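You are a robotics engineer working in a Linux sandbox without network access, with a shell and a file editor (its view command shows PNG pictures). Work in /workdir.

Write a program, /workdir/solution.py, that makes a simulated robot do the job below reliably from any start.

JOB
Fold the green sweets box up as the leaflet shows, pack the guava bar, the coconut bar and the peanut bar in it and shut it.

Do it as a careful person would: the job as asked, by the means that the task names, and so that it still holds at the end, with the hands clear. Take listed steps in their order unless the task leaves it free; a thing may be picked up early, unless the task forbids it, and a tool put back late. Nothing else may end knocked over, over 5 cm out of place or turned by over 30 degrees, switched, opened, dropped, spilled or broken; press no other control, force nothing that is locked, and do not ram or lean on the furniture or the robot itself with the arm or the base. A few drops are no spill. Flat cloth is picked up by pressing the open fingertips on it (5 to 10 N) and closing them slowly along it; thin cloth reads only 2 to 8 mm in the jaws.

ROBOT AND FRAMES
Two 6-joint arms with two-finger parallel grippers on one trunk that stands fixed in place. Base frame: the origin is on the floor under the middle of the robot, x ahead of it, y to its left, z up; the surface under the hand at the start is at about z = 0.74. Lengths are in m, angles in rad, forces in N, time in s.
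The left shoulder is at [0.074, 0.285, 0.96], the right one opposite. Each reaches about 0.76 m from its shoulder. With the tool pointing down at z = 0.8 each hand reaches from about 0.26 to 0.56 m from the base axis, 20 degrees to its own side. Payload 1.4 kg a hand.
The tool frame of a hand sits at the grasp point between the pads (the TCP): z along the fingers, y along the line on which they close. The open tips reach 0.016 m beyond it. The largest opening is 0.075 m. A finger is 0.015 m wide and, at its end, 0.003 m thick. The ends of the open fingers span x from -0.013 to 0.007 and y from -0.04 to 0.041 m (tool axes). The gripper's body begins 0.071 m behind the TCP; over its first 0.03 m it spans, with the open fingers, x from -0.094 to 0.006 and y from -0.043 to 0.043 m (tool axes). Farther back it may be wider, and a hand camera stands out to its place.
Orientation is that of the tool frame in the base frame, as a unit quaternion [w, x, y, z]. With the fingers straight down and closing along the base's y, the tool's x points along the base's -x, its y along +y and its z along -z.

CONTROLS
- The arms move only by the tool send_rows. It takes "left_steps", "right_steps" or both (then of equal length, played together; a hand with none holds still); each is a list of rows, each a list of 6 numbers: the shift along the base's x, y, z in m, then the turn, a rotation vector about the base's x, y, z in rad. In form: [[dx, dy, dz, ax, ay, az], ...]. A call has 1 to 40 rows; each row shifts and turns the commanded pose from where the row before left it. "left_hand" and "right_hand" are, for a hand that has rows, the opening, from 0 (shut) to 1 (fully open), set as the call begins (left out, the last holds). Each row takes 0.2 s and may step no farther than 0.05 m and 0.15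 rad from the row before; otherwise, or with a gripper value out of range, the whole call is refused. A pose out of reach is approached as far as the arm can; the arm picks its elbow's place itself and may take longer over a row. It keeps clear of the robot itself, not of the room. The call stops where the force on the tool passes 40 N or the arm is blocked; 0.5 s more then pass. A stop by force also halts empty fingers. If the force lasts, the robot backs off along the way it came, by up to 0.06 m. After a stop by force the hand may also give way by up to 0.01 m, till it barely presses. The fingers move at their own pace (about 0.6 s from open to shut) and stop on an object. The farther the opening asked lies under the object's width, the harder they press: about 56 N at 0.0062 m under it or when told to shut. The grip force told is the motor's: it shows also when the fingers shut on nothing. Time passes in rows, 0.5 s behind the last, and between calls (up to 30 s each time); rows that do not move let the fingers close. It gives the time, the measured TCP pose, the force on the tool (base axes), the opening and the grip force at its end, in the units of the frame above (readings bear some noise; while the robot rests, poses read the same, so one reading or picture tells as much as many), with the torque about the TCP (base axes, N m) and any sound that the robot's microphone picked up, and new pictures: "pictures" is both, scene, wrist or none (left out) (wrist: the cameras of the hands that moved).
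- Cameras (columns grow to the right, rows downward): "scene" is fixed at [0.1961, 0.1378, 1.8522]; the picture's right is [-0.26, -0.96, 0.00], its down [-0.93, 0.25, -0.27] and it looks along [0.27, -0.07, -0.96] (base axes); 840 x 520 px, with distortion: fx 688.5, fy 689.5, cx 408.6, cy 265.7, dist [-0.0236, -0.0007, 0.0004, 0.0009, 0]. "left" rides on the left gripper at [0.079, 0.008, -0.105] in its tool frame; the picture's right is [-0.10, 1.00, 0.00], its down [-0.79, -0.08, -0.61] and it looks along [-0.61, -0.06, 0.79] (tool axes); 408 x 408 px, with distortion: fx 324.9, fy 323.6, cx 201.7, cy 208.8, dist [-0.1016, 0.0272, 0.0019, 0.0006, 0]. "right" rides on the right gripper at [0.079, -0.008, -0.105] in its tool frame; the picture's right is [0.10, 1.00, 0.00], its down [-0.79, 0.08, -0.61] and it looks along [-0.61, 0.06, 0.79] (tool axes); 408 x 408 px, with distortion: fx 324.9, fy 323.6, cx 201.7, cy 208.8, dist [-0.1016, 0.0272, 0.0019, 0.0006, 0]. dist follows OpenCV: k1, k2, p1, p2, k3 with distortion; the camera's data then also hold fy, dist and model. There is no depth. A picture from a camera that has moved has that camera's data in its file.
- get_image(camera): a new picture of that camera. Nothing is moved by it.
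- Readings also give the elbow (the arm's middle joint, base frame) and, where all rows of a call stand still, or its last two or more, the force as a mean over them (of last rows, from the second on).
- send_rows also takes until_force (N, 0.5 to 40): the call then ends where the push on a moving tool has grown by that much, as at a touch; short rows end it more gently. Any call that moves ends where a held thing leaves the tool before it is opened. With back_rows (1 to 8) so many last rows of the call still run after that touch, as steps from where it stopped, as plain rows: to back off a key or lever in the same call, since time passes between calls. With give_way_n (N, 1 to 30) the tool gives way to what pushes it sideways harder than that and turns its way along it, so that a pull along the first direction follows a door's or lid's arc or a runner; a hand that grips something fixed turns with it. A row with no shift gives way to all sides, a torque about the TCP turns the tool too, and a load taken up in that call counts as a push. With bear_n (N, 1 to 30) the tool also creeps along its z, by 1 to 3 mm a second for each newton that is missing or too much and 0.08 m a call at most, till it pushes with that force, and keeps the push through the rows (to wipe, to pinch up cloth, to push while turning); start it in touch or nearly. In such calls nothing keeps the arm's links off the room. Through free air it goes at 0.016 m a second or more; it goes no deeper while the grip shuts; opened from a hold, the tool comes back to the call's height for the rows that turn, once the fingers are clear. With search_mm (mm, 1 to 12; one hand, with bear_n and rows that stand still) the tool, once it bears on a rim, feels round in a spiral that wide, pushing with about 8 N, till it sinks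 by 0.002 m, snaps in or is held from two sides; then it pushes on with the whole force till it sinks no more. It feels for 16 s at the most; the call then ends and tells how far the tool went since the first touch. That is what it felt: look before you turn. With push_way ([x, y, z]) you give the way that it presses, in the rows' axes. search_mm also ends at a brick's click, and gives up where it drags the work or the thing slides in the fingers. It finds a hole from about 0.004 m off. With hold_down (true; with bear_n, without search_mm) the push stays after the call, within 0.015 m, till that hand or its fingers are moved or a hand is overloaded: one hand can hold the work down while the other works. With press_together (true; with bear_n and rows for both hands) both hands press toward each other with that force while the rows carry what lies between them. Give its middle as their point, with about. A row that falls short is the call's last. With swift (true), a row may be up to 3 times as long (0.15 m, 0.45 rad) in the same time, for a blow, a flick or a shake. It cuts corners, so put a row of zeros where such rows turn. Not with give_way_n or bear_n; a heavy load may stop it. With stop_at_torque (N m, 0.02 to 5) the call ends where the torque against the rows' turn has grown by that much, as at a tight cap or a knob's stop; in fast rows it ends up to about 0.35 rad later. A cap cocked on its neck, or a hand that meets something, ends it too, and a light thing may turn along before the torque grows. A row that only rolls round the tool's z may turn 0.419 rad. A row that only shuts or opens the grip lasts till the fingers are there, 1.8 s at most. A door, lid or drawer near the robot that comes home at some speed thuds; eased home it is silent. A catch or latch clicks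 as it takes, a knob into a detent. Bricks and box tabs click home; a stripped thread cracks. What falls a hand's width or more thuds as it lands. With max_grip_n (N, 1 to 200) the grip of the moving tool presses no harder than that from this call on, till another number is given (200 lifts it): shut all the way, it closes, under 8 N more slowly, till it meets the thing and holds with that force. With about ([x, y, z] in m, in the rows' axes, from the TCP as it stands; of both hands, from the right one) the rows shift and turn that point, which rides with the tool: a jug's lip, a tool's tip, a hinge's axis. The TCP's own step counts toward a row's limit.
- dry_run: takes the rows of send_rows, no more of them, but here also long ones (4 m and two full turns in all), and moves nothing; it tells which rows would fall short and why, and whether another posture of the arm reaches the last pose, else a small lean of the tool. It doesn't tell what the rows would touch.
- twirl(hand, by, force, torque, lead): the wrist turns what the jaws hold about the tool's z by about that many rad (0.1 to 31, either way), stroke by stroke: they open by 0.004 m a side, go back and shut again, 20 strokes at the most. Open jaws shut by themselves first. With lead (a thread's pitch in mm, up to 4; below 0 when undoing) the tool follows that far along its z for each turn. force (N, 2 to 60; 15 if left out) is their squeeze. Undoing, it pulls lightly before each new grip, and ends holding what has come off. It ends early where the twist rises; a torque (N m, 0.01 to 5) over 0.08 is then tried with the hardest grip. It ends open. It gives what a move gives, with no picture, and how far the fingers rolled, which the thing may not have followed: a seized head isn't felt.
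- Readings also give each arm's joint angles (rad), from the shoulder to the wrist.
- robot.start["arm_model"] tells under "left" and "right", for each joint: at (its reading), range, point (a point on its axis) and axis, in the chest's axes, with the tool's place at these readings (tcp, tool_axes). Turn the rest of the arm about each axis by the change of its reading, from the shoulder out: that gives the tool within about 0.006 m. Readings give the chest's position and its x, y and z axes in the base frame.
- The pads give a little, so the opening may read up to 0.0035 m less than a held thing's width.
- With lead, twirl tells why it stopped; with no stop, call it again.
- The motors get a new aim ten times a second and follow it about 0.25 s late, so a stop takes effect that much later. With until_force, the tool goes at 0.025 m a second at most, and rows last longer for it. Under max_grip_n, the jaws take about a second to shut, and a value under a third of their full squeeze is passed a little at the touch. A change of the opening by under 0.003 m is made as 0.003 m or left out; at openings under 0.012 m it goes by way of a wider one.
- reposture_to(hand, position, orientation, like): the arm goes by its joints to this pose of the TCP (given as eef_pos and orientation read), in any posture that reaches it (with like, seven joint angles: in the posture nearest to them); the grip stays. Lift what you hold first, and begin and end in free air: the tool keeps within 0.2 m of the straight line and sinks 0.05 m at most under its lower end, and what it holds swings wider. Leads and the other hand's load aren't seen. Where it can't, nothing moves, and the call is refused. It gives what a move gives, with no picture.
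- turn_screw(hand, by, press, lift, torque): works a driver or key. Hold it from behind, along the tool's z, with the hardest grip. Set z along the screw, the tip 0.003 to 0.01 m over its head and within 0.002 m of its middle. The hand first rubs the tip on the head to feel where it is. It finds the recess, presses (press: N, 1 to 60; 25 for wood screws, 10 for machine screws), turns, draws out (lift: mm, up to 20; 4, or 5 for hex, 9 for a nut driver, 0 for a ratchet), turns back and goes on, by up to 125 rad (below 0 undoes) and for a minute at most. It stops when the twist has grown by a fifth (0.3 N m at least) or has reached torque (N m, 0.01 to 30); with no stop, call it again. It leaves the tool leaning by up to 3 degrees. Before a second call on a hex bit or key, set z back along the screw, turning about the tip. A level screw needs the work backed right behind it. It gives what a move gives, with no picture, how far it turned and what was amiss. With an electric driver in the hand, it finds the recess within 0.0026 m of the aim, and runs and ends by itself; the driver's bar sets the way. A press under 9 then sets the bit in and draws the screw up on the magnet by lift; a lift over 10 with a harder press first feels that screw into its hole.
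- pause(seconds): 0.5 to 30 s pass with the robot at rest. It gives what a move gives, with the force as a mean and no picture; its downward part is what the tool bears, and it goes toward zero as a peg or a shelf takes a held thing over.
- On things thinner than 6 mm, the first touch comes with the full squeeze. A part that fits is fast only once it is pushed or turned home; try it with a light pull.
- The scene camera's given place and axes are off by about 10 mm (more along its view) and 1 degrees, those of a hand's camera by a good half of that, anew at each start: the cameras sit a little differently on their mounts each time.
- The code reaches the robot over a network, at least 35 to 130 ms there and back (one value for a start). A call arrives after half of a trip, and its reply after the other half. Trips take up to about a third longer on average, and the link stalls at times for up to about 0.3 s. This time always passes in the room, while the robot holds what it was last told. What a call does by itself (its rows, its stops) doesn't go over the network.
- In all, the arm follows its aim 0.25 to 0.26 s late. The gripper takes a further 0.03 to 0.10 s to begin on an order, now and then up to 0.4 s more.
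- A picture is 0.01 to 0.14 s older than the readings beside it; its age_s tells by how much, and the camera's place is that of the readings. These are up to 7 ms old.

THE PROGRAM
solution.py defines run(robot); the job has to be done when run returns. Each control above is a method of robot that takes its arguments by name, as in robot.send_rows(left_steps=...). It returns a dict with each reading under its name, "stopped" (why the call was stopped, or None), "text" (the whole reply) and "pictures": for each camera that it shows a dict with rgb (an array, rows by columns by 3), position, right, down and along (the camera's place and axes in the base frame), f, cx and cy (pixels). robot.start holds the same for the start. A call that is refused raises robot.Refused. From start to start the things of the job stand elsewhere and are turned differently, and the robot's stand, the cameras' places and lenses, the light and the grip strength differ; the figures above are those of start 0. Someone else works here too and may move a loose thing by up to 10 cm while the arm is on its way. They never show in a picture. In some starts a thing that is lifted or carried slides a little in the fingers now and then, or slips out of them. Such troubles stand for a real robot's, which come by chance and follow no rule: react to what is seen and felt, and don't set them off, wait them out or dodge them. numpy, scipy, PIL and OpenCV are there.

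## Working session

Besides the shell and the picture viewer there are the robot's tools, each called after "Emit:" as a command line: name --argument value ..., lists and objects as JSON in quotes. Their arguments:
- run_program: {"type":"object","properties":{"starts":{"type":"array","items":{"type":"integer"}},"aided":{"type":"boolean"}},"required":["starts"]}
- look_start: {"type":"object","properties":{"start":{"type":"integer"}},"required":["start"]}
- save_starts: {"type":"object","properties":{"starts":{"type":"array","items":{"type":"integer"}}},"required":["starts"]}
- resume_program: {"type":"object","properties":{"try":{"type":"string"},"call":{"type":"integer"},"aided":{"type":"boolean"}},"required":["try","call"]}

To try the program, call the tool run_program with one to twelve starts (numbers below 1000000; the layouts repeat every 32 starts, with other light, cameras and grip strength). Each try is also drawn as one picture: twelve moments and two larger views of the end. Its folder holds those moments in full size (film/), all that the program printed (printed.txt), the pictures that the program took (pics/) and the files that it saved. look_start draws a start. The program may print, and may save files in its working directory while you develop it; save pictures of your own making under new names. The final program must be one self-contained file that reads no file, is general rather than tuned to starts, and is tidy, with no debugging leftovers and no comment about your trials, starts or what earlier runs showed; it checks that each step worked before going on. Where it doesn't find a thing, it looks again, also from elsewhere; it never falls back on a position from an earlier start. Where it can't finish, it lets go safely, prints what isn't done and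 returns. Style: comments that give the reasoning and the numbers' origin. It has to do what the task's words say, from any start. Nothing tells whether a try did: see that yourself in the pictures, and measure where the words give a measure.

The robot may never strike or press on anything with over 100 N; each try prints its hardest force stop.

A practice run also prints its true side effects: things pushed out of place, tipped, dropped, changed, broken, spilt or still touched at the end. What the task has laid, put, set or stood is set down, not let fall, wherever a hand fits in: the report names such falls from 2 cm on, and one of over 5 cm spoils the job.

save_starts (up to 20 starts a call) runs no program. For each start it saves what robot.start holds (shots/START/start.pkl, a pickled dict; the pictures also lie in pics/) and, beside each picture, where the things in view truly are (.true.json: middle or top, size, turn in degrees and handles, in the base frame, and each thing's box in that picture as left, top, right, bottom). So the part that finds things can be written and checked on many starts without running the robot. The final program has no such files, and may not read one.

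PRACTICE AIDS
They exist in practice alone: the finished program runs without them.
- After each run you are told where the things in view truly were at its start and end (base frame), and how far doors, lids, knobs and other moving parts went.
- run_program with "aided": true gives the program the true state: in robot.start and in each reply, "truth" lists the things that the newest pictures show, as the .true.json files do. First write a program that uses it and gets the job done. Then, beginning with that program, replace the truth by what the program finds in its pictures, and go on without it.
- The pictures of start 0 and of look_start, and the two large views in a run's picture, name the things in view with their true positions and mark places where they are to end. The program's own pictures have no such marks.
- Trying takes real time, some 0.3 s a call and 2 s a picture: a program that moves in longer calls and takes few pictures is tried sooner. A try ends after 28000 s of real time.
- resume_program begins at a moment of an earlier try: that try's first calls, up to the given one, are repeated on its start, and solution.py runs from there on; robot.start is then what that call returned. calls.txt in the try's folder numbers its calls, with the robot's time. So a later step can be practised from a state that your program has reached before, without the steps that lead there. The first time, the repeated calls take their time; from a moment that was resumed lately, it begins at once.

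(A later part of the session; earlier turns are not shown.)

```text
truly, at the start (base frame, m): green sweets box middle [0.482, -0.079, 0.741], turned -162.0 degrees; guava bar middle [0.374, 0.338, 0.748], turned 146.0 degrees; green sweets box inside top [0.484, -0.083, 0.743], turned -162.0 degrees; coconut bar middle [0.477, -0.406, 0.748], turned 12.0 degrees; peanut bar middle [0.398, 0.141, 0.748], turned 73.0 degrees; green sweets box right inner wall middle [0.307, -0.136, 0.741], turned to -0.0 degrees (shut 90.0, open 0.0); green sweets box right wall top middle [0.34, -0.125, 0.741], turned to -0.0 degrees (shut 90.0, open 0.0); green sweets box right outer wall middle [0.373, -0.115, 0.741], turned to -0.0 degrees (shut 90.0, open 0.0); green sweets box right back ear middle [0.409, -0.194, 0.741], turned to 0.0 degrees (shut 90.0, open 0.0); green sweets box right front ear middle [0.356, -0.029, 0.741], turned to -0.0 degrees (shut 90.0, open 0.0); green sweets box right lid wing middle [0.446, -0.275, 0.741], turned to 0.0 degrees (shut 90.0, open 0.0); green sweets box front wall middle [0.455, 0.004, 0.741], turned to 0.0 degrees (shut 90.0, open 0.0); green sweets box back wall middle [0.51, -0.163, 0.741], turned to -0.0 degrees (shut 90.0, open 0.0); green sweets box lid middle [0.536, -0.245, 0.741], turned to -0.0 degrees (shut 90.0, open 0.0); green sweets box left front ear middle [0.556, 0.036, 0.741], turned to -0.0 degrees (shut 90.0, open 0.0); green sweets box tuck flap middle [0.562, -0.324, 0.741], turned to -0.0 degrees (shut 90.0, open 0.0)
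truly, at the end (base frame, m): green sweets box middle [0.41, -0.025, 0.741], turned -97.0 degrees; green sweets box right wall top middle [0.4, -0.105, 0.805], turned to 81.3 degrees (shut 90.0, open 0.0); green sweets box left wall top middle [0.419, 0.055, 0.805], turned to 81.4 degrees (shut 90.0, open 0.0); green sweets box right outer wall middle [0.4, -0.108, 0.773], turned to 89.6 degrees (shut 90.0, open 0.0); green sweets box right lid wing middle [0.402, -0.097, 0.779], turned to 89.1 degrees (shut 90.0, open 0.0); green sweets box right inner wall middle [0.401, -0.101, 0.775], turned to 98.0 degrees (shut 90.0, open 0.0); green sweets box left outer wall middle [0.419, 0.058, 0.773], turned to 89.6 degrees (shut 90.0, open 0.0); green sweets box left lid wing middle [0.419, 0.047, 0.779], turned to 89.1 degrees (shut 90.0, open 0.0); green sweets box left inner wall middle [0.419, 0.051, 0.775], turned to 97.9 degrees (shut 90.0, open 0.0); green sweets box lid middle [0.41, -0.025, 0.802], turned to 91.3 degrees (shut 90.0, open 0.0); green sweets box front wall middle [0.353, -0.018, 0.773], turned to 89.3 degrees (shut 90.0, open 0.0); green sweets box tuck flap middle [0.356, -0.019, 0.772], turned to 88.3 degrees (shut 90.0, open 0.0); green sweets box back wall middle [0.465, -0.032, 0.773], turned to 91.1 degrees (shut 90.0, open 0.0)
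truly, parts that move: green sweets box right inner wall turns from 90 (shut) to 0 (open) degrees: -0 at the start, -0 to 107.1 on the way, 98 at the end; green sweets box right wall top turns from 90 (shut) to 0 (open) degrees: -0 at the start, -0.1 to 99.2 on the way, 81.3 at the end; green sweets box right outer wall turns from 90 (shut) to 0 (open) degrees: -0 at the start, -0.5 to 90.4 on the way, 89.6 at the end; green sweets box right back ear turns from 90 (shut) to 0 (open) degrees: 0 at the start, -19.4 to 160 on the way, 89.5 at the end; green sweets box right front ear turns from 90 (shut) to 0 (open) degrees: -0 at the start, -35.8 to 172 on the way, 89.5 at the end; green sweets box right lid wing turns from 90 (shut) to 0 (open) degrees: 0 at the start, -1.4 to 165.8 on the way, 89.1 at the end; green sweets box front wall turns from 90 (shut) to 0 (open) degrees: 0 at the start, -0.1 to 150.3 on the way, 89.3 at the end; green sweets box back wall turns from 90 (shut) to 0 (open) degrees: -0 at the start, -0.1 to 145 on the way, 91.1 at the end
Trouble on the way to move the coconut bar aside: the coconut bar is not in the fingers.
The box is folded, packed and shut.

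start 221: the program ran to its end; ended at 1191 s after 533 calls; force stops 0; side effects: none; picture: runs/089_start221/film.png
truly, at the start (base frame, m): green sweets box middle [0.297, -0.135, 0.741], turned -105.0 degrees; guava bar middle [0.426, 0.093, 0.748], turned -13.0 degrees; green sweets box inside top [0.301, -0.136, 0.743], turned -105.0 degrees; coconut bar middle [0.266, -0.376, 0.748], turned 171.0 degrees; peanut bar middle [0.352, 0.306, 0.748], turned -66.0 degrees; green sweets box left inner wall middle [0.345, 0.043, 0.741], turned to 0.0 degrees (shut 90.0, open 0.0); green sweets box left wall top middle [0.336, 0.01, 0.741], turned to 0.0 degrees (shut 90.0, open 0.0); green sweets box left outer wall middle [0.327, -0.024, 0.741], turned to -0.0 degrees (shut 90.0, open 0.0); green sweets box left front ear middle [0.241, -0.011, 0.741], turned to -0.0 degrees (shut 90.0, open 0.0); green sweets box left back ear middle [0.408, -0.056, 0.741], turned to 0.0 degrees (shut 90.0, open 0.0); green sweets box right outer wall middle [0.267, -0.246, 0.741], turned to -0.0 degrees (shut 90.0, open 0.0); green sweets box front wall middle [0.212, -0.112, 0.741], turned to 0.0 degrees (shut 90.0, open 0.0); green sweets box back wall middle [0.382, -0.158, 0.741], turned to -0.0 degrees (shut 90.0, open 0.0); green sweets box right front ear middle [0.186, -0.214, 0.741], turned to -0.0 degrees (shut 90.0, open 0.0); green sweets box right back ear middle [0.353, -0.259, 0.741], turned to 0.0 degrees (shut 90.0, open 0.0); green sweets box right wall top middle [0.258, -0.28, 0.741], turned to 0.0 degrees (shut 90.0, open 0.0)
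truly, at the end (base frame, m): green sweets box right wall top middle [0.4, -0.082, 0.805], turned to 81.1 degrees (shut 90.0, open 0.0); green sweets box left wall top middle [0.399, 0.079, 0.805], turned to 81.0 degrees (shut 90.0, open 0.0); green sweets box right outer wall middle [0.4, -0.085, 0.773], turned to 89.6 degrees (shut 90.0, open 0.0); green sweets box right lid wing middle [0.4, -0.073, 0.779], turned to 90.2 degrees (shut 90.0, open 0.0); green sweets box right inner wall middle [0.4, -0.078, 0.775], turned to 98.2 degrees (shut 90.0, open 0.0); green sweets box left outer wall middle [0.399, 0.082, 0.773], turned to 89.6 degrees (shut 90.0, open 0.0); green sweets box left lid wing middle [0.4, 0.071, 0.779], turned to 89.1 degrees (shut 90.0, open 0.0); green sweets box left inner wall middle [0.399, 0.075, 0.775], turned to 98.2 degrees (shut 90.0, open 0.0); green sweets box lid middle [0.4, -0.001, 0.802], turned to 91.2 degrees (shut 90.0, open 0.0); green sweets box front wall middle [0.342, -0.002, 0.773], turned to 89.2 degrees (shut 90.0, open 0.0); green sweets box tuck flap middle [0.345, -0.002, 0.772], turned to 88.4 degrees (shut 90.0, open 0.0); green sweets box back wall middle [0.455, -0.001, 0.773], turned to 91.2 degrees (shut 90.0, open 0.0); leaflet middle [0.678, 0.319, 0.873], turned -81.0 degrees
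truly, parts that move: green sweets box left inner wall turns from 90 (shut) to 0 (open) degrees: 0 at the start, -5.5 to 104.8 on the way, 98.2 at the end; green sweets box left wall top turns from 90 (shut) to 0 (open) degrees: 0 at the start, -3.6 to 99.1 on the way, 81 at the end; green sweets box left outer wall turns from 90 (shut) to 0 (open) degrees: -0 at the start, -0.1 to 90.4 on the way, 89.6 at the end; green sweets box left front ear turns from 90 (shut) to 0 (open) degrees: -0 at the start, -32.3 to 171.8 on the way, 89.5 at the end; green sweets box left back ear turns from 90 (shut) to 0 (open) degrees: 0 at the start, -23.1 to 163.2 on the way, 89.5 at the end; green sweets box right outer wall turns from 90 (shut) to 0 (open) degrees: -0 at the start, -0.1 to 90.5 on the way, 89.6 at the end; green sweets box front wall turns from 90 (shut) to 0 (open) degrees: 0 at the start, 0 to 149.5 on the way, 89.2 at the end; green sweets box back wall turns from 90 (shut) to 0 (open) degrees: -0 at the start, -0.1 to 146.4 on the way, 91.2 at the end
Trouble on the way to move the guava bar aside: the guava bar is not where it was.
The box is folded, packed and shut.

start 222: the program ran to its end; ended at 1965 s after 883 calls; force stops 1, the hardest at 40 N; side effects: none; picture: runs/089_start222/film.png
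truly, at the start (base frame, m): green sweets box middle [0.432, 0.004, 0.741], turned -106.0 degrees; guava bar middle [0.456, 0.324, 0.748], turned 105.0 degrees; green sweets box inside top [0.436, 0.003, 0.743], turned -106.0 degrees; coconut bar middle [0.39, -0.431, 0.748], turned -174.0 degrees; peanut bar middle [0.607, 0.174, 0.748], turned -13.0 degrees; green sweets box right front ear middle [0.32, -0.073, 0.741], turned to -0.0 degrees (shut 90.0, open 0.0); green sweets box left front ear middle [0.378, 0.129, 0.741], turned to -0.0 degrees (shut 90.0, open 0.0); green sweets box right wall top middle [0.391, -0.14, 0.741], turned to 0.0 degrees (shut 90.0, open 0.0); green sweets box right inner wall middle [0.382, -0.173, 0.741], turned to 0.0 degrees (shut 90.0, open 0.0); green sweets box right outer wall middle [0.401, -0.107, 0.741], turned to -0.0 degrees (shut 90.0, open 0.0); green sweets box left wall top middle [0.474, 0.148, 0.741], turned to 0.0 degrees (shut 90.0, open 0.0); green sweets box left inner wall middle [0.483, 0.181, 0.741], turned to 0.0 degrees (shut 90.0, open 0.0); green sweets box left outer wall middle [0.464, 0.114, 0.741], turned to -0.0 degrees (shut 90.0, open 0.0); green sweets box front wall middle [0.348, 0.028, 0.741], turned to 0.0 degrees (shut 90.0, open 0.0); green sweets box right back ear middle [0.487, -0.121, 0.741], turned to 0.0 degrees (shut 90.0, open 0.0); green sweets box left back ear middle [0.545, 0.081, 0.741], turned to 0.0 degrees (shut 90.0, open 0.0)
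truly, at the end (base frame, m): green sweets box middle [0.415, -0.026, 0.741], turned -92.0 degrees; green sweets box right wall top middle [0.412, -0.106, 0.805], turned to 81.0 degrees (shut 90.0, open 0.0); green sweets box left wall top middle [0.417, 0.054, 0.805], turned to 80.9 degrees (shut 90.0, open 0.0); green sweets box right outer wall middle [0.412, -0.11, 0.773], turned to 89.6 degrees (shut 90.0, open 0.0); green sweets box right lid wing middle [0.413, -0.098, 0.779], turned to 90.5 degrees (shut 90.0, open 0.0); green sweets box right inner wall middle [0.412, -0.102, 0.775], turned to 98.3 degrees (shut 90.0, open 0.0); green sweets box left outer wall middle [0.418, 0.057, 0.773], turned to 89.6 degrees (shut 90.0, open 0.0); green sweets box left lid wing middle [0.418, 0.046, 0.779], turned to 89.1 degrees (shut 90.0, open 0.0); green sweets box left inner wall middle [0.417, 0.05, 0.775], turned to 98.4 degrees (shut 90.0, open 0.0); green sweets box lid middle [0.415, -0.026, 0.802], turned to 91.3 degrees (shut 90.0, open 0.0); green sweets box front wall middle [0.358, -0.024, 0.773], turned to 89.3 degrees (shut 90.0, open 0.0); green sweets box tuck flap middle [0.361, -0.024, 0.772], turned to 88.3 degrees (shut 90.0, open 0.0); green sweets box back wall middle [0.47, -0.028, 0.773], turned to 91.1 degrees (shut 90.0, open 0.0)
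truly, parts that move: green sweets box right front ear turns from 90 (shut) to 0 (open) degrees: -0 at the start, -35.3 to 172 on the way, 89.5 at the end; green sweets box left front ear turns from 90 (shut) to 0 (open) degrees: -0 at the start, -35.3 to 172 on the way, 89.5 at the end; green sweets box right wall top turns from 90 (shut) to 0 (open) degrees: 0 at the start, 0 to 99.1 on the way, 81 at the end; green sweets box right inner wall turns from 90 (shut) to 0 (open) degrees: 0 at the start, 0 to 110.5 on the way, 98.3 at the end; green sweets box right outer wall turns from 90 (shut) to 0 (open) degrees: -0 at the start, -0.1 to 90.4 on the way, 89.6 at the end; green sweets box left wall top turns from 90 (shut) to 0 (open) degrees: 0 at the start, 0 to 99.2 on the way, 80.9 at the end; green sweets box left inner wall turns from 90 (shut) to 0 (open) degrees: 0 at the start, 0 to 109 on the way, 98.4 at the end; green sweets box left outer wall turns from 90 (shut) to 0 (open) degrees: -0 at the start, -0.1 to 90.4 on the way, 89.6 at the end
Trouble on the way to move the peanut bar aside: the peanut bar is not where it was.
Trouble on the way to move the peanut bar aside: the left hand cannot reach [610. 179.  29.].
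Trouble on the way to move the peanut bar aside: something is in the left hand's way.
Trouble on the way to move the peanut bar aside: the peanut bar is not where it was.
Trouble on the way to move the peanut bar aside: the left hand cannot reach [615. 178.  29.].
Trouble on the way to lay the blank crosswise: the peanut bar is in the way.
Trouble on the way to move the peanut bar aside: something is in the left hand's way.
Trouble on the way to move the peanut bar aside: the left hand cannot reach [613. 179.  29.].
Trouble on the way to move the peanut bar aside: the peanut bar is not where it was.
Trouble on the way to move the peanut bar aside: the peanut bar is not where it was.
Trouble on the way to move the peanut bar aside: something is in the left hand's way.
Trouble on the way to lay the blank crosswise: the peanut bar is in the way.
Trouble on the way to move the peanut bar aside: the peanut bar is not where it was.
Trouble on the way to move the peanut bar aside: the left hand cannot reach [614. 177.  29.].
Trouble on the way to move the peanut bar aside: something is in the left hand's way.
Trouble on the way to move the peanut bar aside: something is in the left hand's way.
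Trouble on the way to move the peanut bar aside: the left hand cannot reach [612. 179.  29.].
Trouble on the way to lay the blank crosswise: the peanut bar is in the way.
Trouble on the way to move the peanut bar aside: the peanut bar is not where it was.
Trouble on the way to move the peanut bar aside: the left hand cannot reach [615. 177.  29.].
Trouble on the way to move the peanut bar aside: the left hand cannot reach [614. 177.  29.].
Trouble on the way to move the peanut bar aside: the peanut bar is not where it was.
Trouble on the way to move the peanut bar aside: the peanut bar is not where it was.
Trouble on the way to lay the blank crosswise: the peanut bar is in the way.
Trouble on the way to move the peanut bar aside: the peanut bar is not where it was.
Trouble on the way to move the peanut bar aside: the left hand cannot reach [610. 179.  29.].
The box is folded, packed and shut.

start 223: the program ran to its end; ended at 1116 s after 505 calls; force stops 0; side effects: none; picture: runs/089_start223/film.png
truly, at the start (base frame, m): green sweets box middle [0.396, -0.047, 0.741], turned -100.0 degrees; guava bar middle [0.304, 0.312, 0.748], turned -119.0 degrees; green sweets box inside top [0.4, -0.048, 0.743], turned -100.0 degrees; coconut bar middle [0.344, -0.374, 0.748], turned -72.0 degrees; peanut bar middle [0.454, 0.212, 0.748], turned -44.0 degrees; green sweets box left front ear middle [0.329, 0.072, 0.741], turned to -0.0 degrees (shut 90.0, open 0.0); green sweets box left wall top middle [0.423, 0.101, 0.741], turned to 0.0 degrees (shut 90.0, open 0.0); green sweets box left inner wall middle [0.429, 0.134, 0.741], turned to 0.0 degrees (shut 90.0, open 0.0); green sweets box left outer wall middle [0.416, 0.066, 0.741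], turned to -0.0 degrees (shut 90.0, open 0.0); green sweets box front wall middle [0.31, -0.031, 0.741], turned to 0.0 degrees (shut 90.0, open 0.0); green sweets box right front ear middle [0.292, -0.135, 0.741], turned to -0.0 degrees (shut 90.0, open 0.0); green sweets box right outer wall middle [0.376, -0.16, 0.741], turned to -0.0 degrees (shut 90.0, open 0.0); green sweets box right wall top middle [0.37, -0.194, 0.741], turned to 0.0 degrees (shut 90.0, open 0.0); green sweets box right inner wall middle [0.364, -0.228, 0.741], turned to 0.0 degrees (shut 90.0, open 0.0); green sweets box left back ear middle [0.5, 0.041, 0.741], turned to 0.0 degrees (shut 90.0, open 0.0); green sweets box right back ear middle [0.463, -0.166, 0.741], turned to 0.0 degrees (shut 90.0, open 0.0)
truly, at the end (base frame, m): green sweets box right wall top middle [0.411, -0.099, 0.805], turned to 80.7 degrees (shut 90.0, open 0.0); green sweets box left wall top middle [0.408, 0.061, 0.805], turned to 80.9 degrees (shut 90.0, open 0.0); green sweets box right outer wall middle [0.411, -0.102, 0.773], turned to 89.6 degrees (shut 90.0, open 0.0); green sweets box right lid wing middle [0.412, -0.091, 0.779], turned to 89.7 degrees (shut 90.0, open 0.0); green sweets box right inner wall middle [0.411, -0.095, 0.775], turned to 98.6 degrees (shut 90.0, open 0.0); green sweets box left outer wall middle [0.407, 0.065, 0.773], turned to 89.6 degrees (shut 90.0, open 0.0); green sweets box left lid wing middle [0.409, 0.053, 0.779], turned to 89.9 degrees (shut 90.0, open 0.0); green sweets box left inner wall middle [0.408, 0.058, 0.775], turned to 98.3 degrees (shut 90.0, open 0.0); green sweets box lid middle [0.41, -0.019, 0.802], turned to 91.2 degrees (shut 90.0, open 0.0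); green sweets box front wall middle [0.352, -0.02, 0.773], turned to 89.2 degrees (shut 90.0, open 0.0); green sweets box tuck flap middle [0.355, -0.02, 0.772], turned to 88.3 degrees (shut 90.0, open 0.0); green sweets box back wall middle [0.465, -0.017, 0.773], turned to 91.2 degrees (shut 90.0, open 0.0); leaflet middle [0.683, 0.298, 0.873], turned -85.0 degrees
truly, parts that move: green sweets box left front ear turns from 90 (shut) to 0 (open) degrees: -0 at the start, -44.4 to 171.7 on the way, 89.5 at the end; green sweets box left wall top turns from 90 (shut) to 0 (open) degrees: 0 at the start, 0 to 99 on the way, 80.9 at the end; green sweets box left inner wall turns from 90 (shut) to 0 (open) degrees: 0 at the start, 0 to 106.5 on the way, 98.3 at the end; green sweets box left outer wall turns from 90 (shut) to 0 (open) degrees: -0 at the start, -0.1 to 90.4 on the way, 89.6 at the end; green sweets box front wall turns from 90 (shut) to 0 (open) degrees: 0 at the start, 0 to 152.6 on the way, 89.2 at the end; green sweets box right front ear turns from 90 (shut) to 0 (open) degrees: -0 at the start, -44.4 to 172 on the way, 89.5 at the end; green sweets box right outer wall turns from 90 (shut) to 0 (open) degrees: -0 at the start, -0.1 to 90.5 on the way, 89.6 at the end; green sweets box right wall top turns from 90 (shut) to 0 (open) degrees: 0 at the start, -0.1 to 99.2 on the way, 80.7 at the end
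The box is folded, packed and shut.
```

```bash
cd /workdir; ls runs/089_start222 runs/089_start222/film | head -40; ls runs/089_start222/pics | wc -l; head -c 1500 runs/089_start222/calls.txt
```

```text
runs/089_start222:
calls.txt
film
film.png
pics
printed.txt
solution.py

runs/089_start222/film:
00_0s.png
01_67s.png
02_110s.png
03_200s.png
04_327s.png
05_453s.png
06_694s.png
07_900s.png
08_1120s.png
09_1385s.png
10_1622s.png
11_1965s.png
748
1 0.8 s send_rows
2 2.4 s send_rows
3 4.8 s send_rows
4 6.5 s send_rows
5 8.9 s send_rows
6 13.1 s send_rows
7 14.9 s send_rows
8 17.7 s send_rows
9 22.6 s send_rows
10 25.9 s send_rows
11 29.1 s send_rows
12 32.0 s send_rows
13 36.9 s send_rows
14 40.2 s send_rows
15 56.0 s send_rows
16 57.2 s send_rows
17 58.4 s send_rows
18 59.2 s send_rows
19 60.0 s send_rows
20 61.4 s send_rows
21 63.1 s send_rows
22 66.5 s send_rows
23 67.3 s send_rows
24 68.1 s send_rows
25 68.9 s send_rows
26 71.9 s send_rows
27 74.4 s send_rows
28 76.0 s send_rows
29 78.5 s send_rows
30 90.2 s send_rows
31 93.5 s send_rows
32 94.8 s send_rows
33 96.0 s send_rows
34 96.8 s send_rows
35 97.6 s send_rows
36 98.8 s send_rows
37 100.4 s send_rows
38 103.8 s send_rows
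39 104.7 s send_rows
40 107.5 s send_rows
41 110.0 s send_rows
42 111.7 s send_rows
43 114.2 s send_rows
44 123.6 s send_rows
45 126.9 s send_rows
46 128.6 s send_rows
47 129.4 s send_rows
48 130.2 s send_rows
49 131.0 s send_rows
50 131.8 s send_rows
51 133.0 s send_rows
52 133.8 s send_rows
53 135.2 s send_rows
54 136.8 s send_rows
55 140.4 s send_rows
56 141.2 s send_rows
57 142.0 s send_rows
58 143.0 s send_rows
59 143.8 s send_rows
60 146.5 s send_rows
61 149.1 s send_rows
62 150.7 s send_rows
63 153.3 s send_rows
64 165.9 s send_rows
65 169.1 s send_rows
66 170.3 s send_rows
67 171.5 s send_rows
68 172.3 s send_rows
69 173.1 s send_rows
70 174.5 s send_rows
71 176.2 s send_rows
72 179.6 s send_rows
73 180.3 s send_rows
74 181.2 s send_r
```

View /workdir/runs/089_start222/film.png

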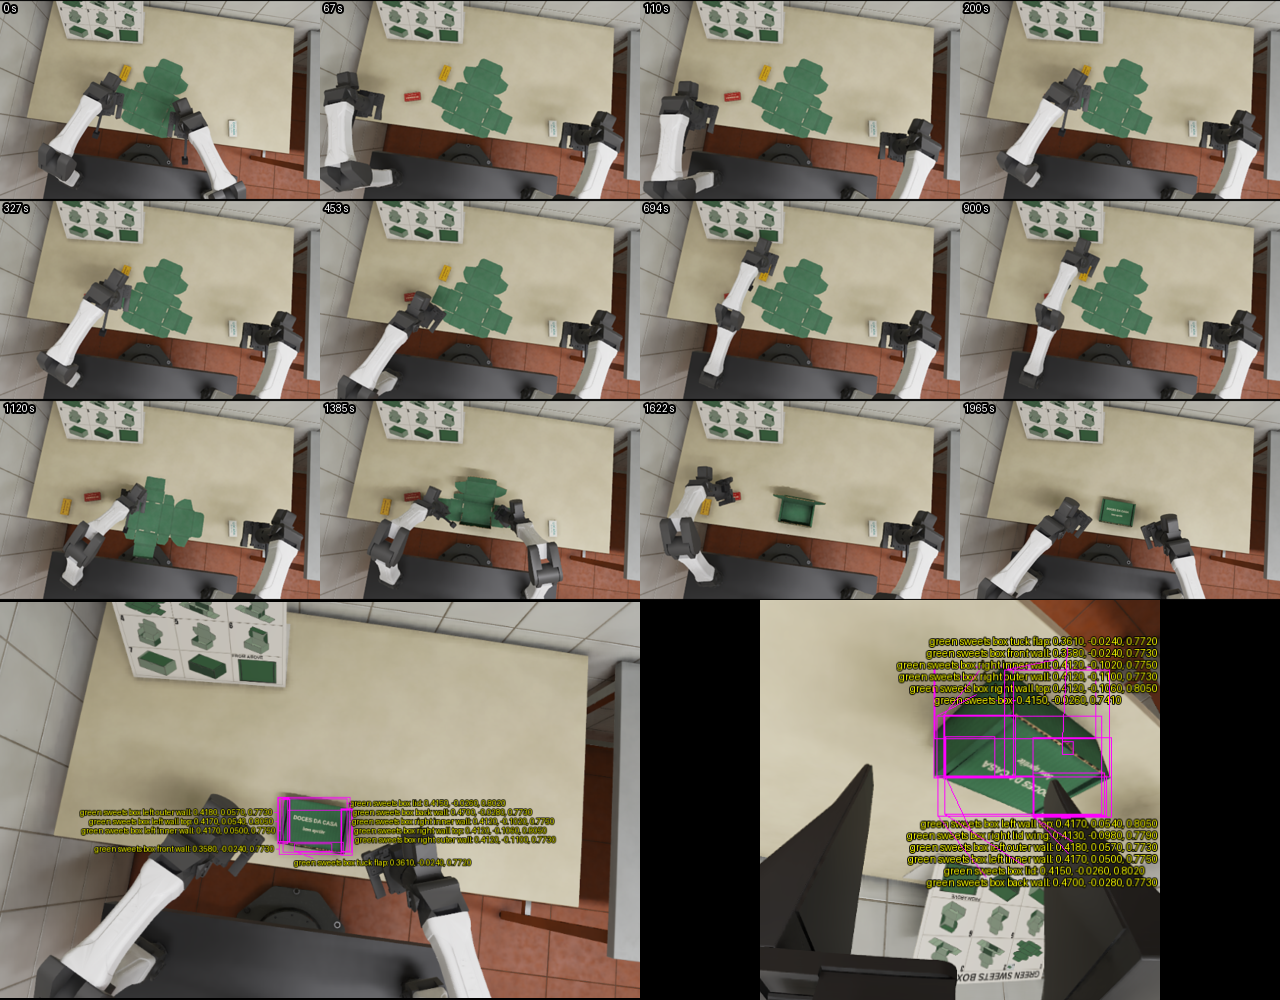

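```bash
cd /workdir; cat src/60_handle.py src/62_arrange.py src/75_pack.py
```

```text
# ---------------------------------------------------------------- handling the bars

PACKING_LEAN = 32                   # toward the camera: that swings the gripper's body clear of the standing lid
OPEN = 68                           # leaves 13 mm on either side of a bar
LOW = 28                            # a bar is carried just over the others, so it falls little if it slips


def grip(spot, lean, height=0):
    """The pose that holds a bar across its width, when it lies at this spot and height."""
    # The fingers end 3.5 mm over the ground; their low corner is 7 mm from their middle. They bear about 8 mm behind
    # their ends, and that has to be at the bar's middle, or it tips in so light a grip.
    slant, turned = np.sin(np.radians(lean)), rot_z(spot[2])
    return pose(vec(*spot[:2], height) + turned @ vec(8 * slant, 0, 3.5 + 7 * abs(slant)), turned @ hand(0, -lean))


def way_to_grip(job, name, leans):
    """An arm, a lean and the bar's spot, turned end for end if need be, for a grip that is free; or None."""
    bar, heights = job.bars[name], job.heights(without=name)
    near = job.left if bar.place[1] > job.box.place[1] else job.right
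    for arm in (near, job.other(near)) if len(leans) > 1 else (near,):
        plane = heading(bar.place - arm.points[0])
        spots = sorted((bar.spot, bar.spot + 180 * UP), key=lambda spot: abs(wrap(spot[2] - plane)))
        for lean in leans:
            for spot in spots:
                if all(job.allows(arm, grip(spot, lean, height), heights, OPEN) for height in (0, 60)):
                    return arm, lean, spot
    return None


def see_bar(job, name, view, aim):
    """See from close by that a bar lies about at this spot. Returns its exact spot, turned the same way round."""
    near = (length(CELLS - aim * (1, 1, 0)) < 40) & (job.table.support > 10)
    bar, shows = fit_bar(view, search_bar([view], name, near, aim[2] + np.arange(-12, 13, 6))[0])
    off = vec(*(bar.spot - aim)[:2], wrap(2 * (bar.spot - aim)[2]) / 2)
    if not shows or length(off[:2]) > 25 or abs(off[2]) > 15:
        raise Trouble(f"the {name} bar is not where it was")
    job.bars[name] = bar
    return aim + off


def draw_nearer(job, name):
    """Drag a bar that the fingers cannot get round toward the robot, with a fingertip on its top."""
    bar, heights = job.bars[name], job.heights(without=name)
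    arm = job.left if bar.place[1] > 0 else job.right
    plane = heading(bar.place - arm.points[0])
    turns = (rot_z(plane) @ hand(body * arm.side, -lean) for lean in (25, 35, 45, 52) for body in (-70, 70))
    axes = next((axes for axes in turns if all(job.allows(arm, pose(bar.place + UP * height, axes), heights, 0)
                                               for height in (8, 60))), None)
    if axes is None:
        raise Trouble(f"the {name} bar is out of reach")
    job.rest(job.other(arm))
    see_bar(job, name, *job.travel(arm, pose(bar.place + UP * 60, axes), opening=0, look=True), bar.spot)
    bar = job.bars[name]
    free = ndimage.distance_transform_edt(heights == 0)
    way = max((rot_z(plane + bend) @ vec(-80, 0, 0) for bend in (0, -30, 30, -60, 60)),
              key=lambda way: min(free[cell_of(bar.points() + way)].min(), 6))
    top = pose(bar.place + UP * BAR[2] / 2, axes)
    job.move(arm, shifted(top, z=10), step=15)
    job.settle(arm)
    job.move(arm, shifted(top, force=-3 * UP), shifted(top, force=unit(way) * 2 - 3 * UP),
             shifted(top, *way, force=unit(way) * 2 - 3 * UP), shifted(top, *way[:2], 40), step=8)
    bar.place = bar.place + way


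def pick_up(job, name, leans):
    """Take a bar a little off the table. Returns the arm, its lean and the bar's spot."""
    for _ in range(3):
        if way := way_to_grip(job, name, leans):
            break
        draw_nearer(job, name)
        job.find_bars()
    else:
        raise Trouble(f"the {name} bar cannot be gripped")
    arm, lean, spot = way
    job.rest(job.other(arm))
    # The second look comes at the last moment, as somebody may move the bar meanwhile.
    spot = see_bar(job, name, *job.travel(arm, grip(spot, lean, 60), opening=OPEN, max_grip_n=200, look=True), spot)
    job.move(arm, grip(spot, lean, 24), step=15)
    job.settle(arm)
    spot = see_bar(job, name, *job.move(arm, look=True), spot)
    job.move(arm, grip(spot, lean, 20), grip(spot, lean), step=10)
    job.move(arm, opening=0, max_grip_n=4, wait=8)          # soft sweets dent from 7 N on
    arm.carries = name
    check_grip(arm)
    job.move(arm, grip(spot, lean, LOW), step=10)
    check_grip(arm)
    return arm, lean, spot


def holds_bar(arm):
    return arm.carries and abs(arm.width - BAR[1]) < 5 and arm.grip > 1.5


def check_grip(arm):
    if not holds_bar(arm):
        raise Trouble(f"the {arm.carries} bar is not in the fingers")


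def carry(job, arm, lean, start, goal):
    """Take the held bar to another spot, as low as the way allows, along a line or else a curve."""
    heights, shares = job.heights(without=arm.carries), np.linspace(0, 1, 13)[1:, None]
    outline = Bar("", np.zeros(3), np.eye(3)).points()
    plane = heading(goal - arm.points[0])
    way = goal - (*start[:2], plane + wrap(start[2] - plane))       # the wrist cannot turn round behind
    for height in (LOW, 80, 130):
        for paces in ((1, 1, 1), (1, 1, 0.4), (1, 1, 2.5), (0.3, 1, 1), (0.3, 2.5, 2.5)):
            spots = goal - way * (1 - shares ** paces)
            poses = [grip(spot, lean, height) for spot in spots]
            if (heights[cell_of(laid(outline, spots))] % UNKNOWN).max() < height - 5 and \
                    all(job.allows(arm, step, heights % UNKNOWN, BAR[1], give=8) for step in poses):
                job.move(arm, grip(start, lean, height), *poses, step=20)
                return check_grip(arm)
    put_down(job, arm, grip(start, lean))
    raise Trouble("there is no way to carry the bar")


def put_down(job, arm, goal, opening=58):
    job.move(arm, shifted(goal, z=12), step=15)
    job.settle(arm)
    job.move(arm, shifted(goal, z=-1.5), step=5)
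    check_grip(arm)
    arm.carries = None
    job.move(arm, opening=opening, wait=3)
    job.move(arm, shifted(goal, z=70), step=20, max_grip_n=200)


def park(job, name, needed):
    """Lay a bar down off the needed part of the table, pointing at the robot, where it is easy to take."""
    arm, lean, start = pick_up(job, name, (0, -16, 16, PACKING_LEAN))
    others = [job.box.points()] + [bar.points() for other, bar in job.bars.items() if other != name]
    room = np.minimum(np.minimum(needed, job.table.support - 10), distance_to(np.vstack(others)) - 25)
    spots = np.mgrid[360:501:20, 260:501:15, 0:1].reshape(3, -1).T * vec(1, arm.side, 1)
    tightest = room[cell_of(laid(Bar("", np.zeros(3), np.eye(3)).points(), spots))].min(1)
    goal = spots[(np.minimum(tightest, 30) - length(spots) / 30).argmax()]
    carry(job, arm, lean, start, goal)
    put_down(job, arm, grip(goal, lean))
    see_bar(job, name, *job.move(arm, opening=OPEN, look=True), goal)


# ---------------------------------------------------------------- arranging the table

# The front and back walls are raised with the blank lying crosswise, the lid to the right, so that each
# wall faces one arm. For the rest the lid points away from the robot, and each side faces one arm.
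CROSSWISE = vec(390, 20, -180)
LENGTHWISE = vec(408, -20, -90)


def choose_stations(job):
    """Shift both places of work toward the robot or its right, if things stand near them."""
    outline = outline_of(Box(0, 0, 0))
    swept = np.vstack([laid(outline, CROSSWISE),
                       *laid(outline[outline[:, 1] < 175], between(CROSSWISE, LENGTHWISE, 8))])
    shifts = np.mgrid[-40:1:10, -60:1:20].reshape(2, -1).T
    tight = np.maximum(0, 35 - job.table.room[cell_of(swept + shifts[:, None])].min(1))
    shift = vec(*shifts[(tight + length(shifts) / 10).argmin()], 0)
    job.crosswise, job.lengthwise = CROSSWISE + shift, LENGTHWISE + shift * 0.7


def needed_room(job, spots=None):
    """A map of the distance from all that the blank and the low parts of the hands will pass over.

    spots: the way that the flat blank has still to go; None when the walls are up.
    """
    def lane(x, y, spot):
        return laid(np.mgrid[x[0]:x[1]:8, y[0]:y[1]:8].reshape(2, -1).T, spot)

    flat, points = Box(0, 0, 0).points(), [lane((-290, 291), (-70, 71), job.lengthwise),
                                           lane((-190, 191), (-130, 131), job.lengthwise)]
    if spots is not None:
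        points += [*laid(flat, spots), lane((-100, 41), (-190, 401), job.crosswise), laid(flat, job.crosswise),
                   *laid(flat[flat[:, 1] < 120], between(job.crosswise, job.lengthwise, 12))]
    return distance_to(np.vstack(points))


def make_room(job, needed):
    """Move aside the bars that lie in the way."""
    for name in sorted(job.bars, key=lambda name: -abs(job.bars[name].place[1])):
        for tries_left in range(5, -1, -1):
            if needed[cell_of(job.bars[name].points())].min() > 12:
                break
            if not tries_left:
                raise Trouble(f"the {name} bar is in the way")
            if not job.tried(f"move the {name} bar aside", lambda job: park(job, name, needed)):
                job.find_bars()


def is_at(job, spot, distance=15, degrees=5):
    return length((job.box.spot - spot)[:2]) < distance and abs(wrap(job.box.spot[2] - spot[2])) < degrees


def finger_tracks(job, spots):
    """The ways of two points of the blank, one for each hand, as it goes through these spots.

    They have to be about 240 mm apart: on the middle panels alone, the fingertips slip before the blank turns.
    """
    inland = ndimage.distance_transform_edt(PLAN >= 0)[tuple((FACES[0][:, 1::-1] * 2 + 600).astype(int).T)] > 38
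    tracks, costs = laid(FACES[0][inland], spots), []
    for arm in job.arms:
        ideal = np.c_[np.clip(spots[:, 0] + 10, 380, 440), spots[:, 1] + 120 * arm.side]
        too_far = np.maximum(length(tracks - arm.points[0, :2]).max(0) - 550, 0)
        too_near = np.maximum(325 - tracks[..., 0].min(0), 0)
        costs.append(0.3 * length(tracks - ideal[:, None]).max(0) + 3 * (too_far + too_near))
    gaps = tracks[::3, :, None] - tracks[::3, None]
    pairs = np.add.outer(*costs) + np.maximum(240 - length(gaps[0]), 0) + 3 * np.maximum(120 - gaps[..., 1].min(0), 0)
    return [tracks[:, point] for point in np.unravel_index(pairs.argmin(), pairs.shape)]


def slide_blank(job):
    """Slide the flat blank a stretch toward its crosswise place, with a fingertip of each hand on it."""
    spots = route(job.box, job.crosswise, job.table.room)
    make_room(job, needed_room(job, spots))
    # The soft arms let the blank lag by about 5 mm and 9 degrees. One stroke turns it by 55 at the most.
    spots = spots[:sum(np.ptp(spots[:count + 1, 2]) <= 55 for count in range(len(spots)))]
    lag = np.clip(spots[-1] - spots[max(0, len(spots) - 6)], (-5, -5, -9), (5, 5, 9))
    press, friction, stages = 7, 0.45, []
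    for arm, track in zip(job.arms, finger_tracks(job, np.vstack([spots, spots[-1] + lag / 2, spots[-1] + lag]))):
        # The wrists lean apart, and toward their shoulders where the way is far.
        home = arm.points[0, :2] - track
        toward = unit(home.mean(0)) * np.clip((length(home).max() - 430) / 5, 0, 28)
        axes = hand(-20 * arm.side, toward[0], (15 + 0.6 * abs(toward[1])) * arm.side)
        track = np.c_[track, np.full(len(track), CARD - 1)]
        pulls = unit(np.gradient(track, axis=0)) * friction * press - press * UP
        first, last = pose(track[0], axes), pose(track[-1], axes)
        stages.append(([shifted(first, z=70), shifted(first, z=30)], [first, shifted(first, force=-press * UP)],
                       [pose(point, axes, pull) for point, pull in zip(track, pulls)]
                       + [shifted(last, force=-press * UP), last, shifted(last, z=60)]))
    above, down, along = zip(*stages)
    job.confirm(job.move_both(*above, opening=0, look=True), loose=8)
    job.move_both(*down, step=6)
    job.move_both(*along, step=20, ramp=8)          # one row for each spot, so the hands keep in step
    job.box = Box(*spots[-1])


def carry_box(job):
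    """Take the box by its front wall to its lengthwise place."""
    holder, spots = Hand(job, job.right), route(job.box, job.lengthwise, job.table.room)
    job.working = {"front": 88}
    job.rest(job.left)
    held = holder.pinch_front(20, lean=20)
    poses = [holder.placed(shifted(held, z=2), Box(*spot)) for spot in spots]
    job.move(job.right, *poses, shifted(poses[-1], z=-2), step=15)
    job.box = Box(*spots[-1], job.box.angles)
    holder.let_go()


# ---------------------------------------------------------------- packing

def place_in_box(job):
    """Where the next bar goes (x, height): beside the others if a finger has room between them, else on top."""
    if not job.packed:
        return -27, CARD
    taken = np.vstack([*job.packed.values()])[:, 0]
    for side in SIDES:
        # Half a bar and a finger take 27 mm; from x = 32 on, the outer finger's flank would rub on the wall.
        nearest = (taken * side).max() + 27
        if nearest < 32:
            return side * min(nearest + 5, 32), CARD
    layers = 1 if np.ptp(taken) > 1.8 * BAR[1] else len(job.packed)
    return (taken.min() + taken.max()) / 2, CARD + layers * BAR[2]


def pack(job, name):
    """Lay a bar in the box, lifting it no sooner and no higher than the walls ask."""
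    if way_to_grip(job, name, (PACKING_LEAN,)) is None:
        park(job, name, needed_room(job))
    arm, lean, start = pick_up(job, name, (PACKING_LEAN,))
    x, height = place_in_box(job)

    def spot(x, y):
        return job.box.spot + job.box.axes @ vec(x, y, 90)

    beside, over = spot(-150 * arm.side, -15), 80           # the walls are 64 mm high
    carry(job, arm, lean, start, beside)
    job.move(arm, grip(beside, lean, over), step=20)
    check_grip(arm)
    try:
        job.confirm(job.move(arm, grip(spot(x, -15), lean, over), step=20, look=True))
        # A bar may have slid in the fingers. So it goes down nearer to the lid, where there is no edge to catch on,
        # and where it is not under the tuck flap later.
        job.move(arm, grip(spot(x, 3), lean, over - 6), step=20)
        job.settle(arm)
        put_down(job, arm, grip(spot(x, 4), lean, height), opening=50)
    finally:
        if holds_bar(arm):          # it did not go in: it is to be set down on the table, not on a wall
            job.move(arm, job.risen(arm, over + 30), grip(beside, lean, over + 30), step=20)
```

```bash
cd /workdir; ls runs/089_start222/pics | sed -n 1,140p | grep png | tr '\n' ' '; echo; cat runs/089_start222/pics/$(ls runs/089_start222/pics | grep json | sed -n 40p); echo; grep -v "send_rows$" runs/089_start222/calls.txt | head; grep -v "send_rows$" runs/089_start217/calls.txt | head; cat src/10_math.py | sed -n 1,80p; cat src/45_table.py | sed -n 40,84p
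```

```text
000_left.png 000_right.png 000_scene.png 002_left.png 002_right.png 003_left.png 003_right.png 004_left.png 004_right.png 006_left.png 006_right.png 009_left.png 010_left.png 011_left.png 014_right.png 016_right.png 017_right.png 020_left.png 034_left.png 034_right.png 036_left.png 036_right.png 037_left.png 037_right.png 038_left.png 038_right.png 042_left.png 053_left.png 053_right.png 054_left.png 054_right.png 056_left.png 056_right.png 057_left.png 057_right.png 060_left.png 077_left.png 077_right.png 078_left.png 078_right.png 080_left.png 080_right.png 081_left.png 081_right.png 084_left.png 095_left.png 095_right.png 096_left.png 096_right.png 098_left.png 098_right.png 099_left.png 099_right.png 102_left.png 111_left.png 111_right.png 112_left.png 112_right.png 113_left.png 113_right.png 114_left.png 114_right.png 124_left.png 124_right.png 127_left.png 141_left.png 141_right.png 142_left.png 142_right.png 144_left.png 
{"position": [0.1831, -0.3862, 1.1192], "right": [-0.0907, 0.995, -0.0428], "down": [0.8278, 0.0993, 0.5523], "along": [0.5537, 0.0147, -0.8326], "f": 324.9, "cx": 201.7, "cy": 208.8, "fy": 323.6, "dist": [-0.1016, 0.0272, 0.0019, 0.0006, 0], "model": "radial", "age_s": 0.051}
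import re
from contextlib import suppress
from functools import cached_property
from typing import NamedTuple

import cv2
import numpy as np
from scipy import ndimage
from scipy.optimize import least_squares, minimize
from scipy.spatial.transform import Rotation

TABLE = 740.0                       # height of the table's top, from the task's sheet
UP = np.array([0.0, 0.0, 1.0])
DOWN = np.diag([-1.0, 1.0, -1.0])   # the tool with its fingers down, closing along y


class Trouble(Exception):
    """A step did not work."""


# ---------------------------------------------------------------- small geometry

def vec(*values):
    return np.array(values, float)


def length(v):
    return np.sqrt((v * v).sum(-1))


def unit(v):
    return v / (length(v)[..., None] + 1e-12)


def cross(a, b):
    return np.stack([a[..., 1] * b[..., 2] - a[..., 2] * b[..., 1],
                     a[..., 2] * b[..., 0] - a[..., 0] * b[..., 2],
                     a[..., 0] * b[..., 1] - a[..., 1] * b[..., 0]], -1)


def turn(rotvec):
    return cv2.Rodrigues(np.asarray(rotvec, float))[0]


def turn_of(matrix):
    return Rotation.from_matrix(matrix).as_rotvec()


def rot_x(degrees):
    return turn([np.radians(degrees), 0, 0])


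def rot_z(degrees):
    return turn([0, 0, np.radians(degrees)])


def heading(v):
    return np.degrees(np.arctan2(v[1], v[0]))


def wrap(degrees):
    return (degrees + 180) % 360 - 180


def hand(body, lean_x=0, lean_y=0):
    """Tool axes with the fingers down and the wrist leaning toward +x and +y by so many degrees.

    Each finger is a fin with one straight edge. Its slanted edge and the gripper's body point toward
    the heading `body`; the camera is on the other side and looks that way.
    """
    return turn(np.radians([-lean_y, lean_x, 0])) @ rot_z(body) @ DOWN


def hand_angles(axes):
    """The arguments of `hand` that give these tool axes."""
    back = -axes[:, 2]
    lean = unit(back[:2]) * np.degrees(np.arccos(np.clip(back[2], -1, 1)))
    return vec(heading(-(turn(np.radians([lean[1], -lean[0], 0])) @ axes)[:, 0]), *lean)


    return np.vstack([fingers, *(block.reshape(3, -1).T for block in blocks)])


UNKNOWN = 1000.0                    # the height given to all that is neither bare table nor the box or a bar


def too_low(goal, heights, opening=75):
    """By how much a hand at this pose would have to rise to clear a map of heights."""
    points = outside_of_hand(opening) @ goal[1].T + goal[0]
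    return (heights[cell_of(points)] - np.maximum(points[:, 2], 0)).max()


def between(start, end, count):
    """So many spots (x, y, turn) evenly along the way from start to end, both included; these may be stacks."""
    way = (end - start) * (1, 1, 0) + wrap(end - start) * UP
    return start[..., None, :] + way[..., None, :] * np.linspace(0, 1, count)[:, None]


def laid(points, spots):
    """Where points of a thing come to lie when it is at each of these spots."""
    turned = np.exp(1j * np.radians(spots[..., 2:])) * (points[:, 0] + 1j * points[:, 1])
    return np.stack([turned.real, turned.imag], -1) + spots[..., None, :2]


def outline_of(box):
    """Some points of the box's cut edges, in its own frame."""
    return Box(0, 0, 0, box.angles).edges()[EDGES[3]][::5]


def route(box, goal, room):
    """Spots along a short way for the box, with one bend in it, that keeps its outline off things."""
    start, outline = box.spot, outline_of(box)
    bends = np.vstack([goal, np.mgrid[310:471:40, -240:121:40, -180:180:15].reshape(3, -1).T])
    ways = np.concatenate([between(start, bends, 8), between(bends, goal, 8)[:, 1:]], 1)
    rims = laid(outline, ways)
    travel = length(np.diff(rims, axis=1)).max(2)
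    tight = np.maximum(0, 45 - room[cell_of(rims[:, 1:])]) / 10
    bend = ways[(travel * (1 + tight.max(2) ** 2 + 0.1 * (tight ** 2).sum(2))).sum(1).argmin(), 7]
    legs = [(a, b, length(np.diff(laid(outline, between(a, b, 8)), axis=0)).sum(0).max())
            for a, b in ((start, bend), (bend, goal))]
    spots = np.vstack([start, *(between(a, b, int(rim / 15) + 2)[1:] for a, b, rim in legs if rim > 1)])
    spots[:, 2] = np.unwrap(spots[:, 2], period=360)
    return spots
```

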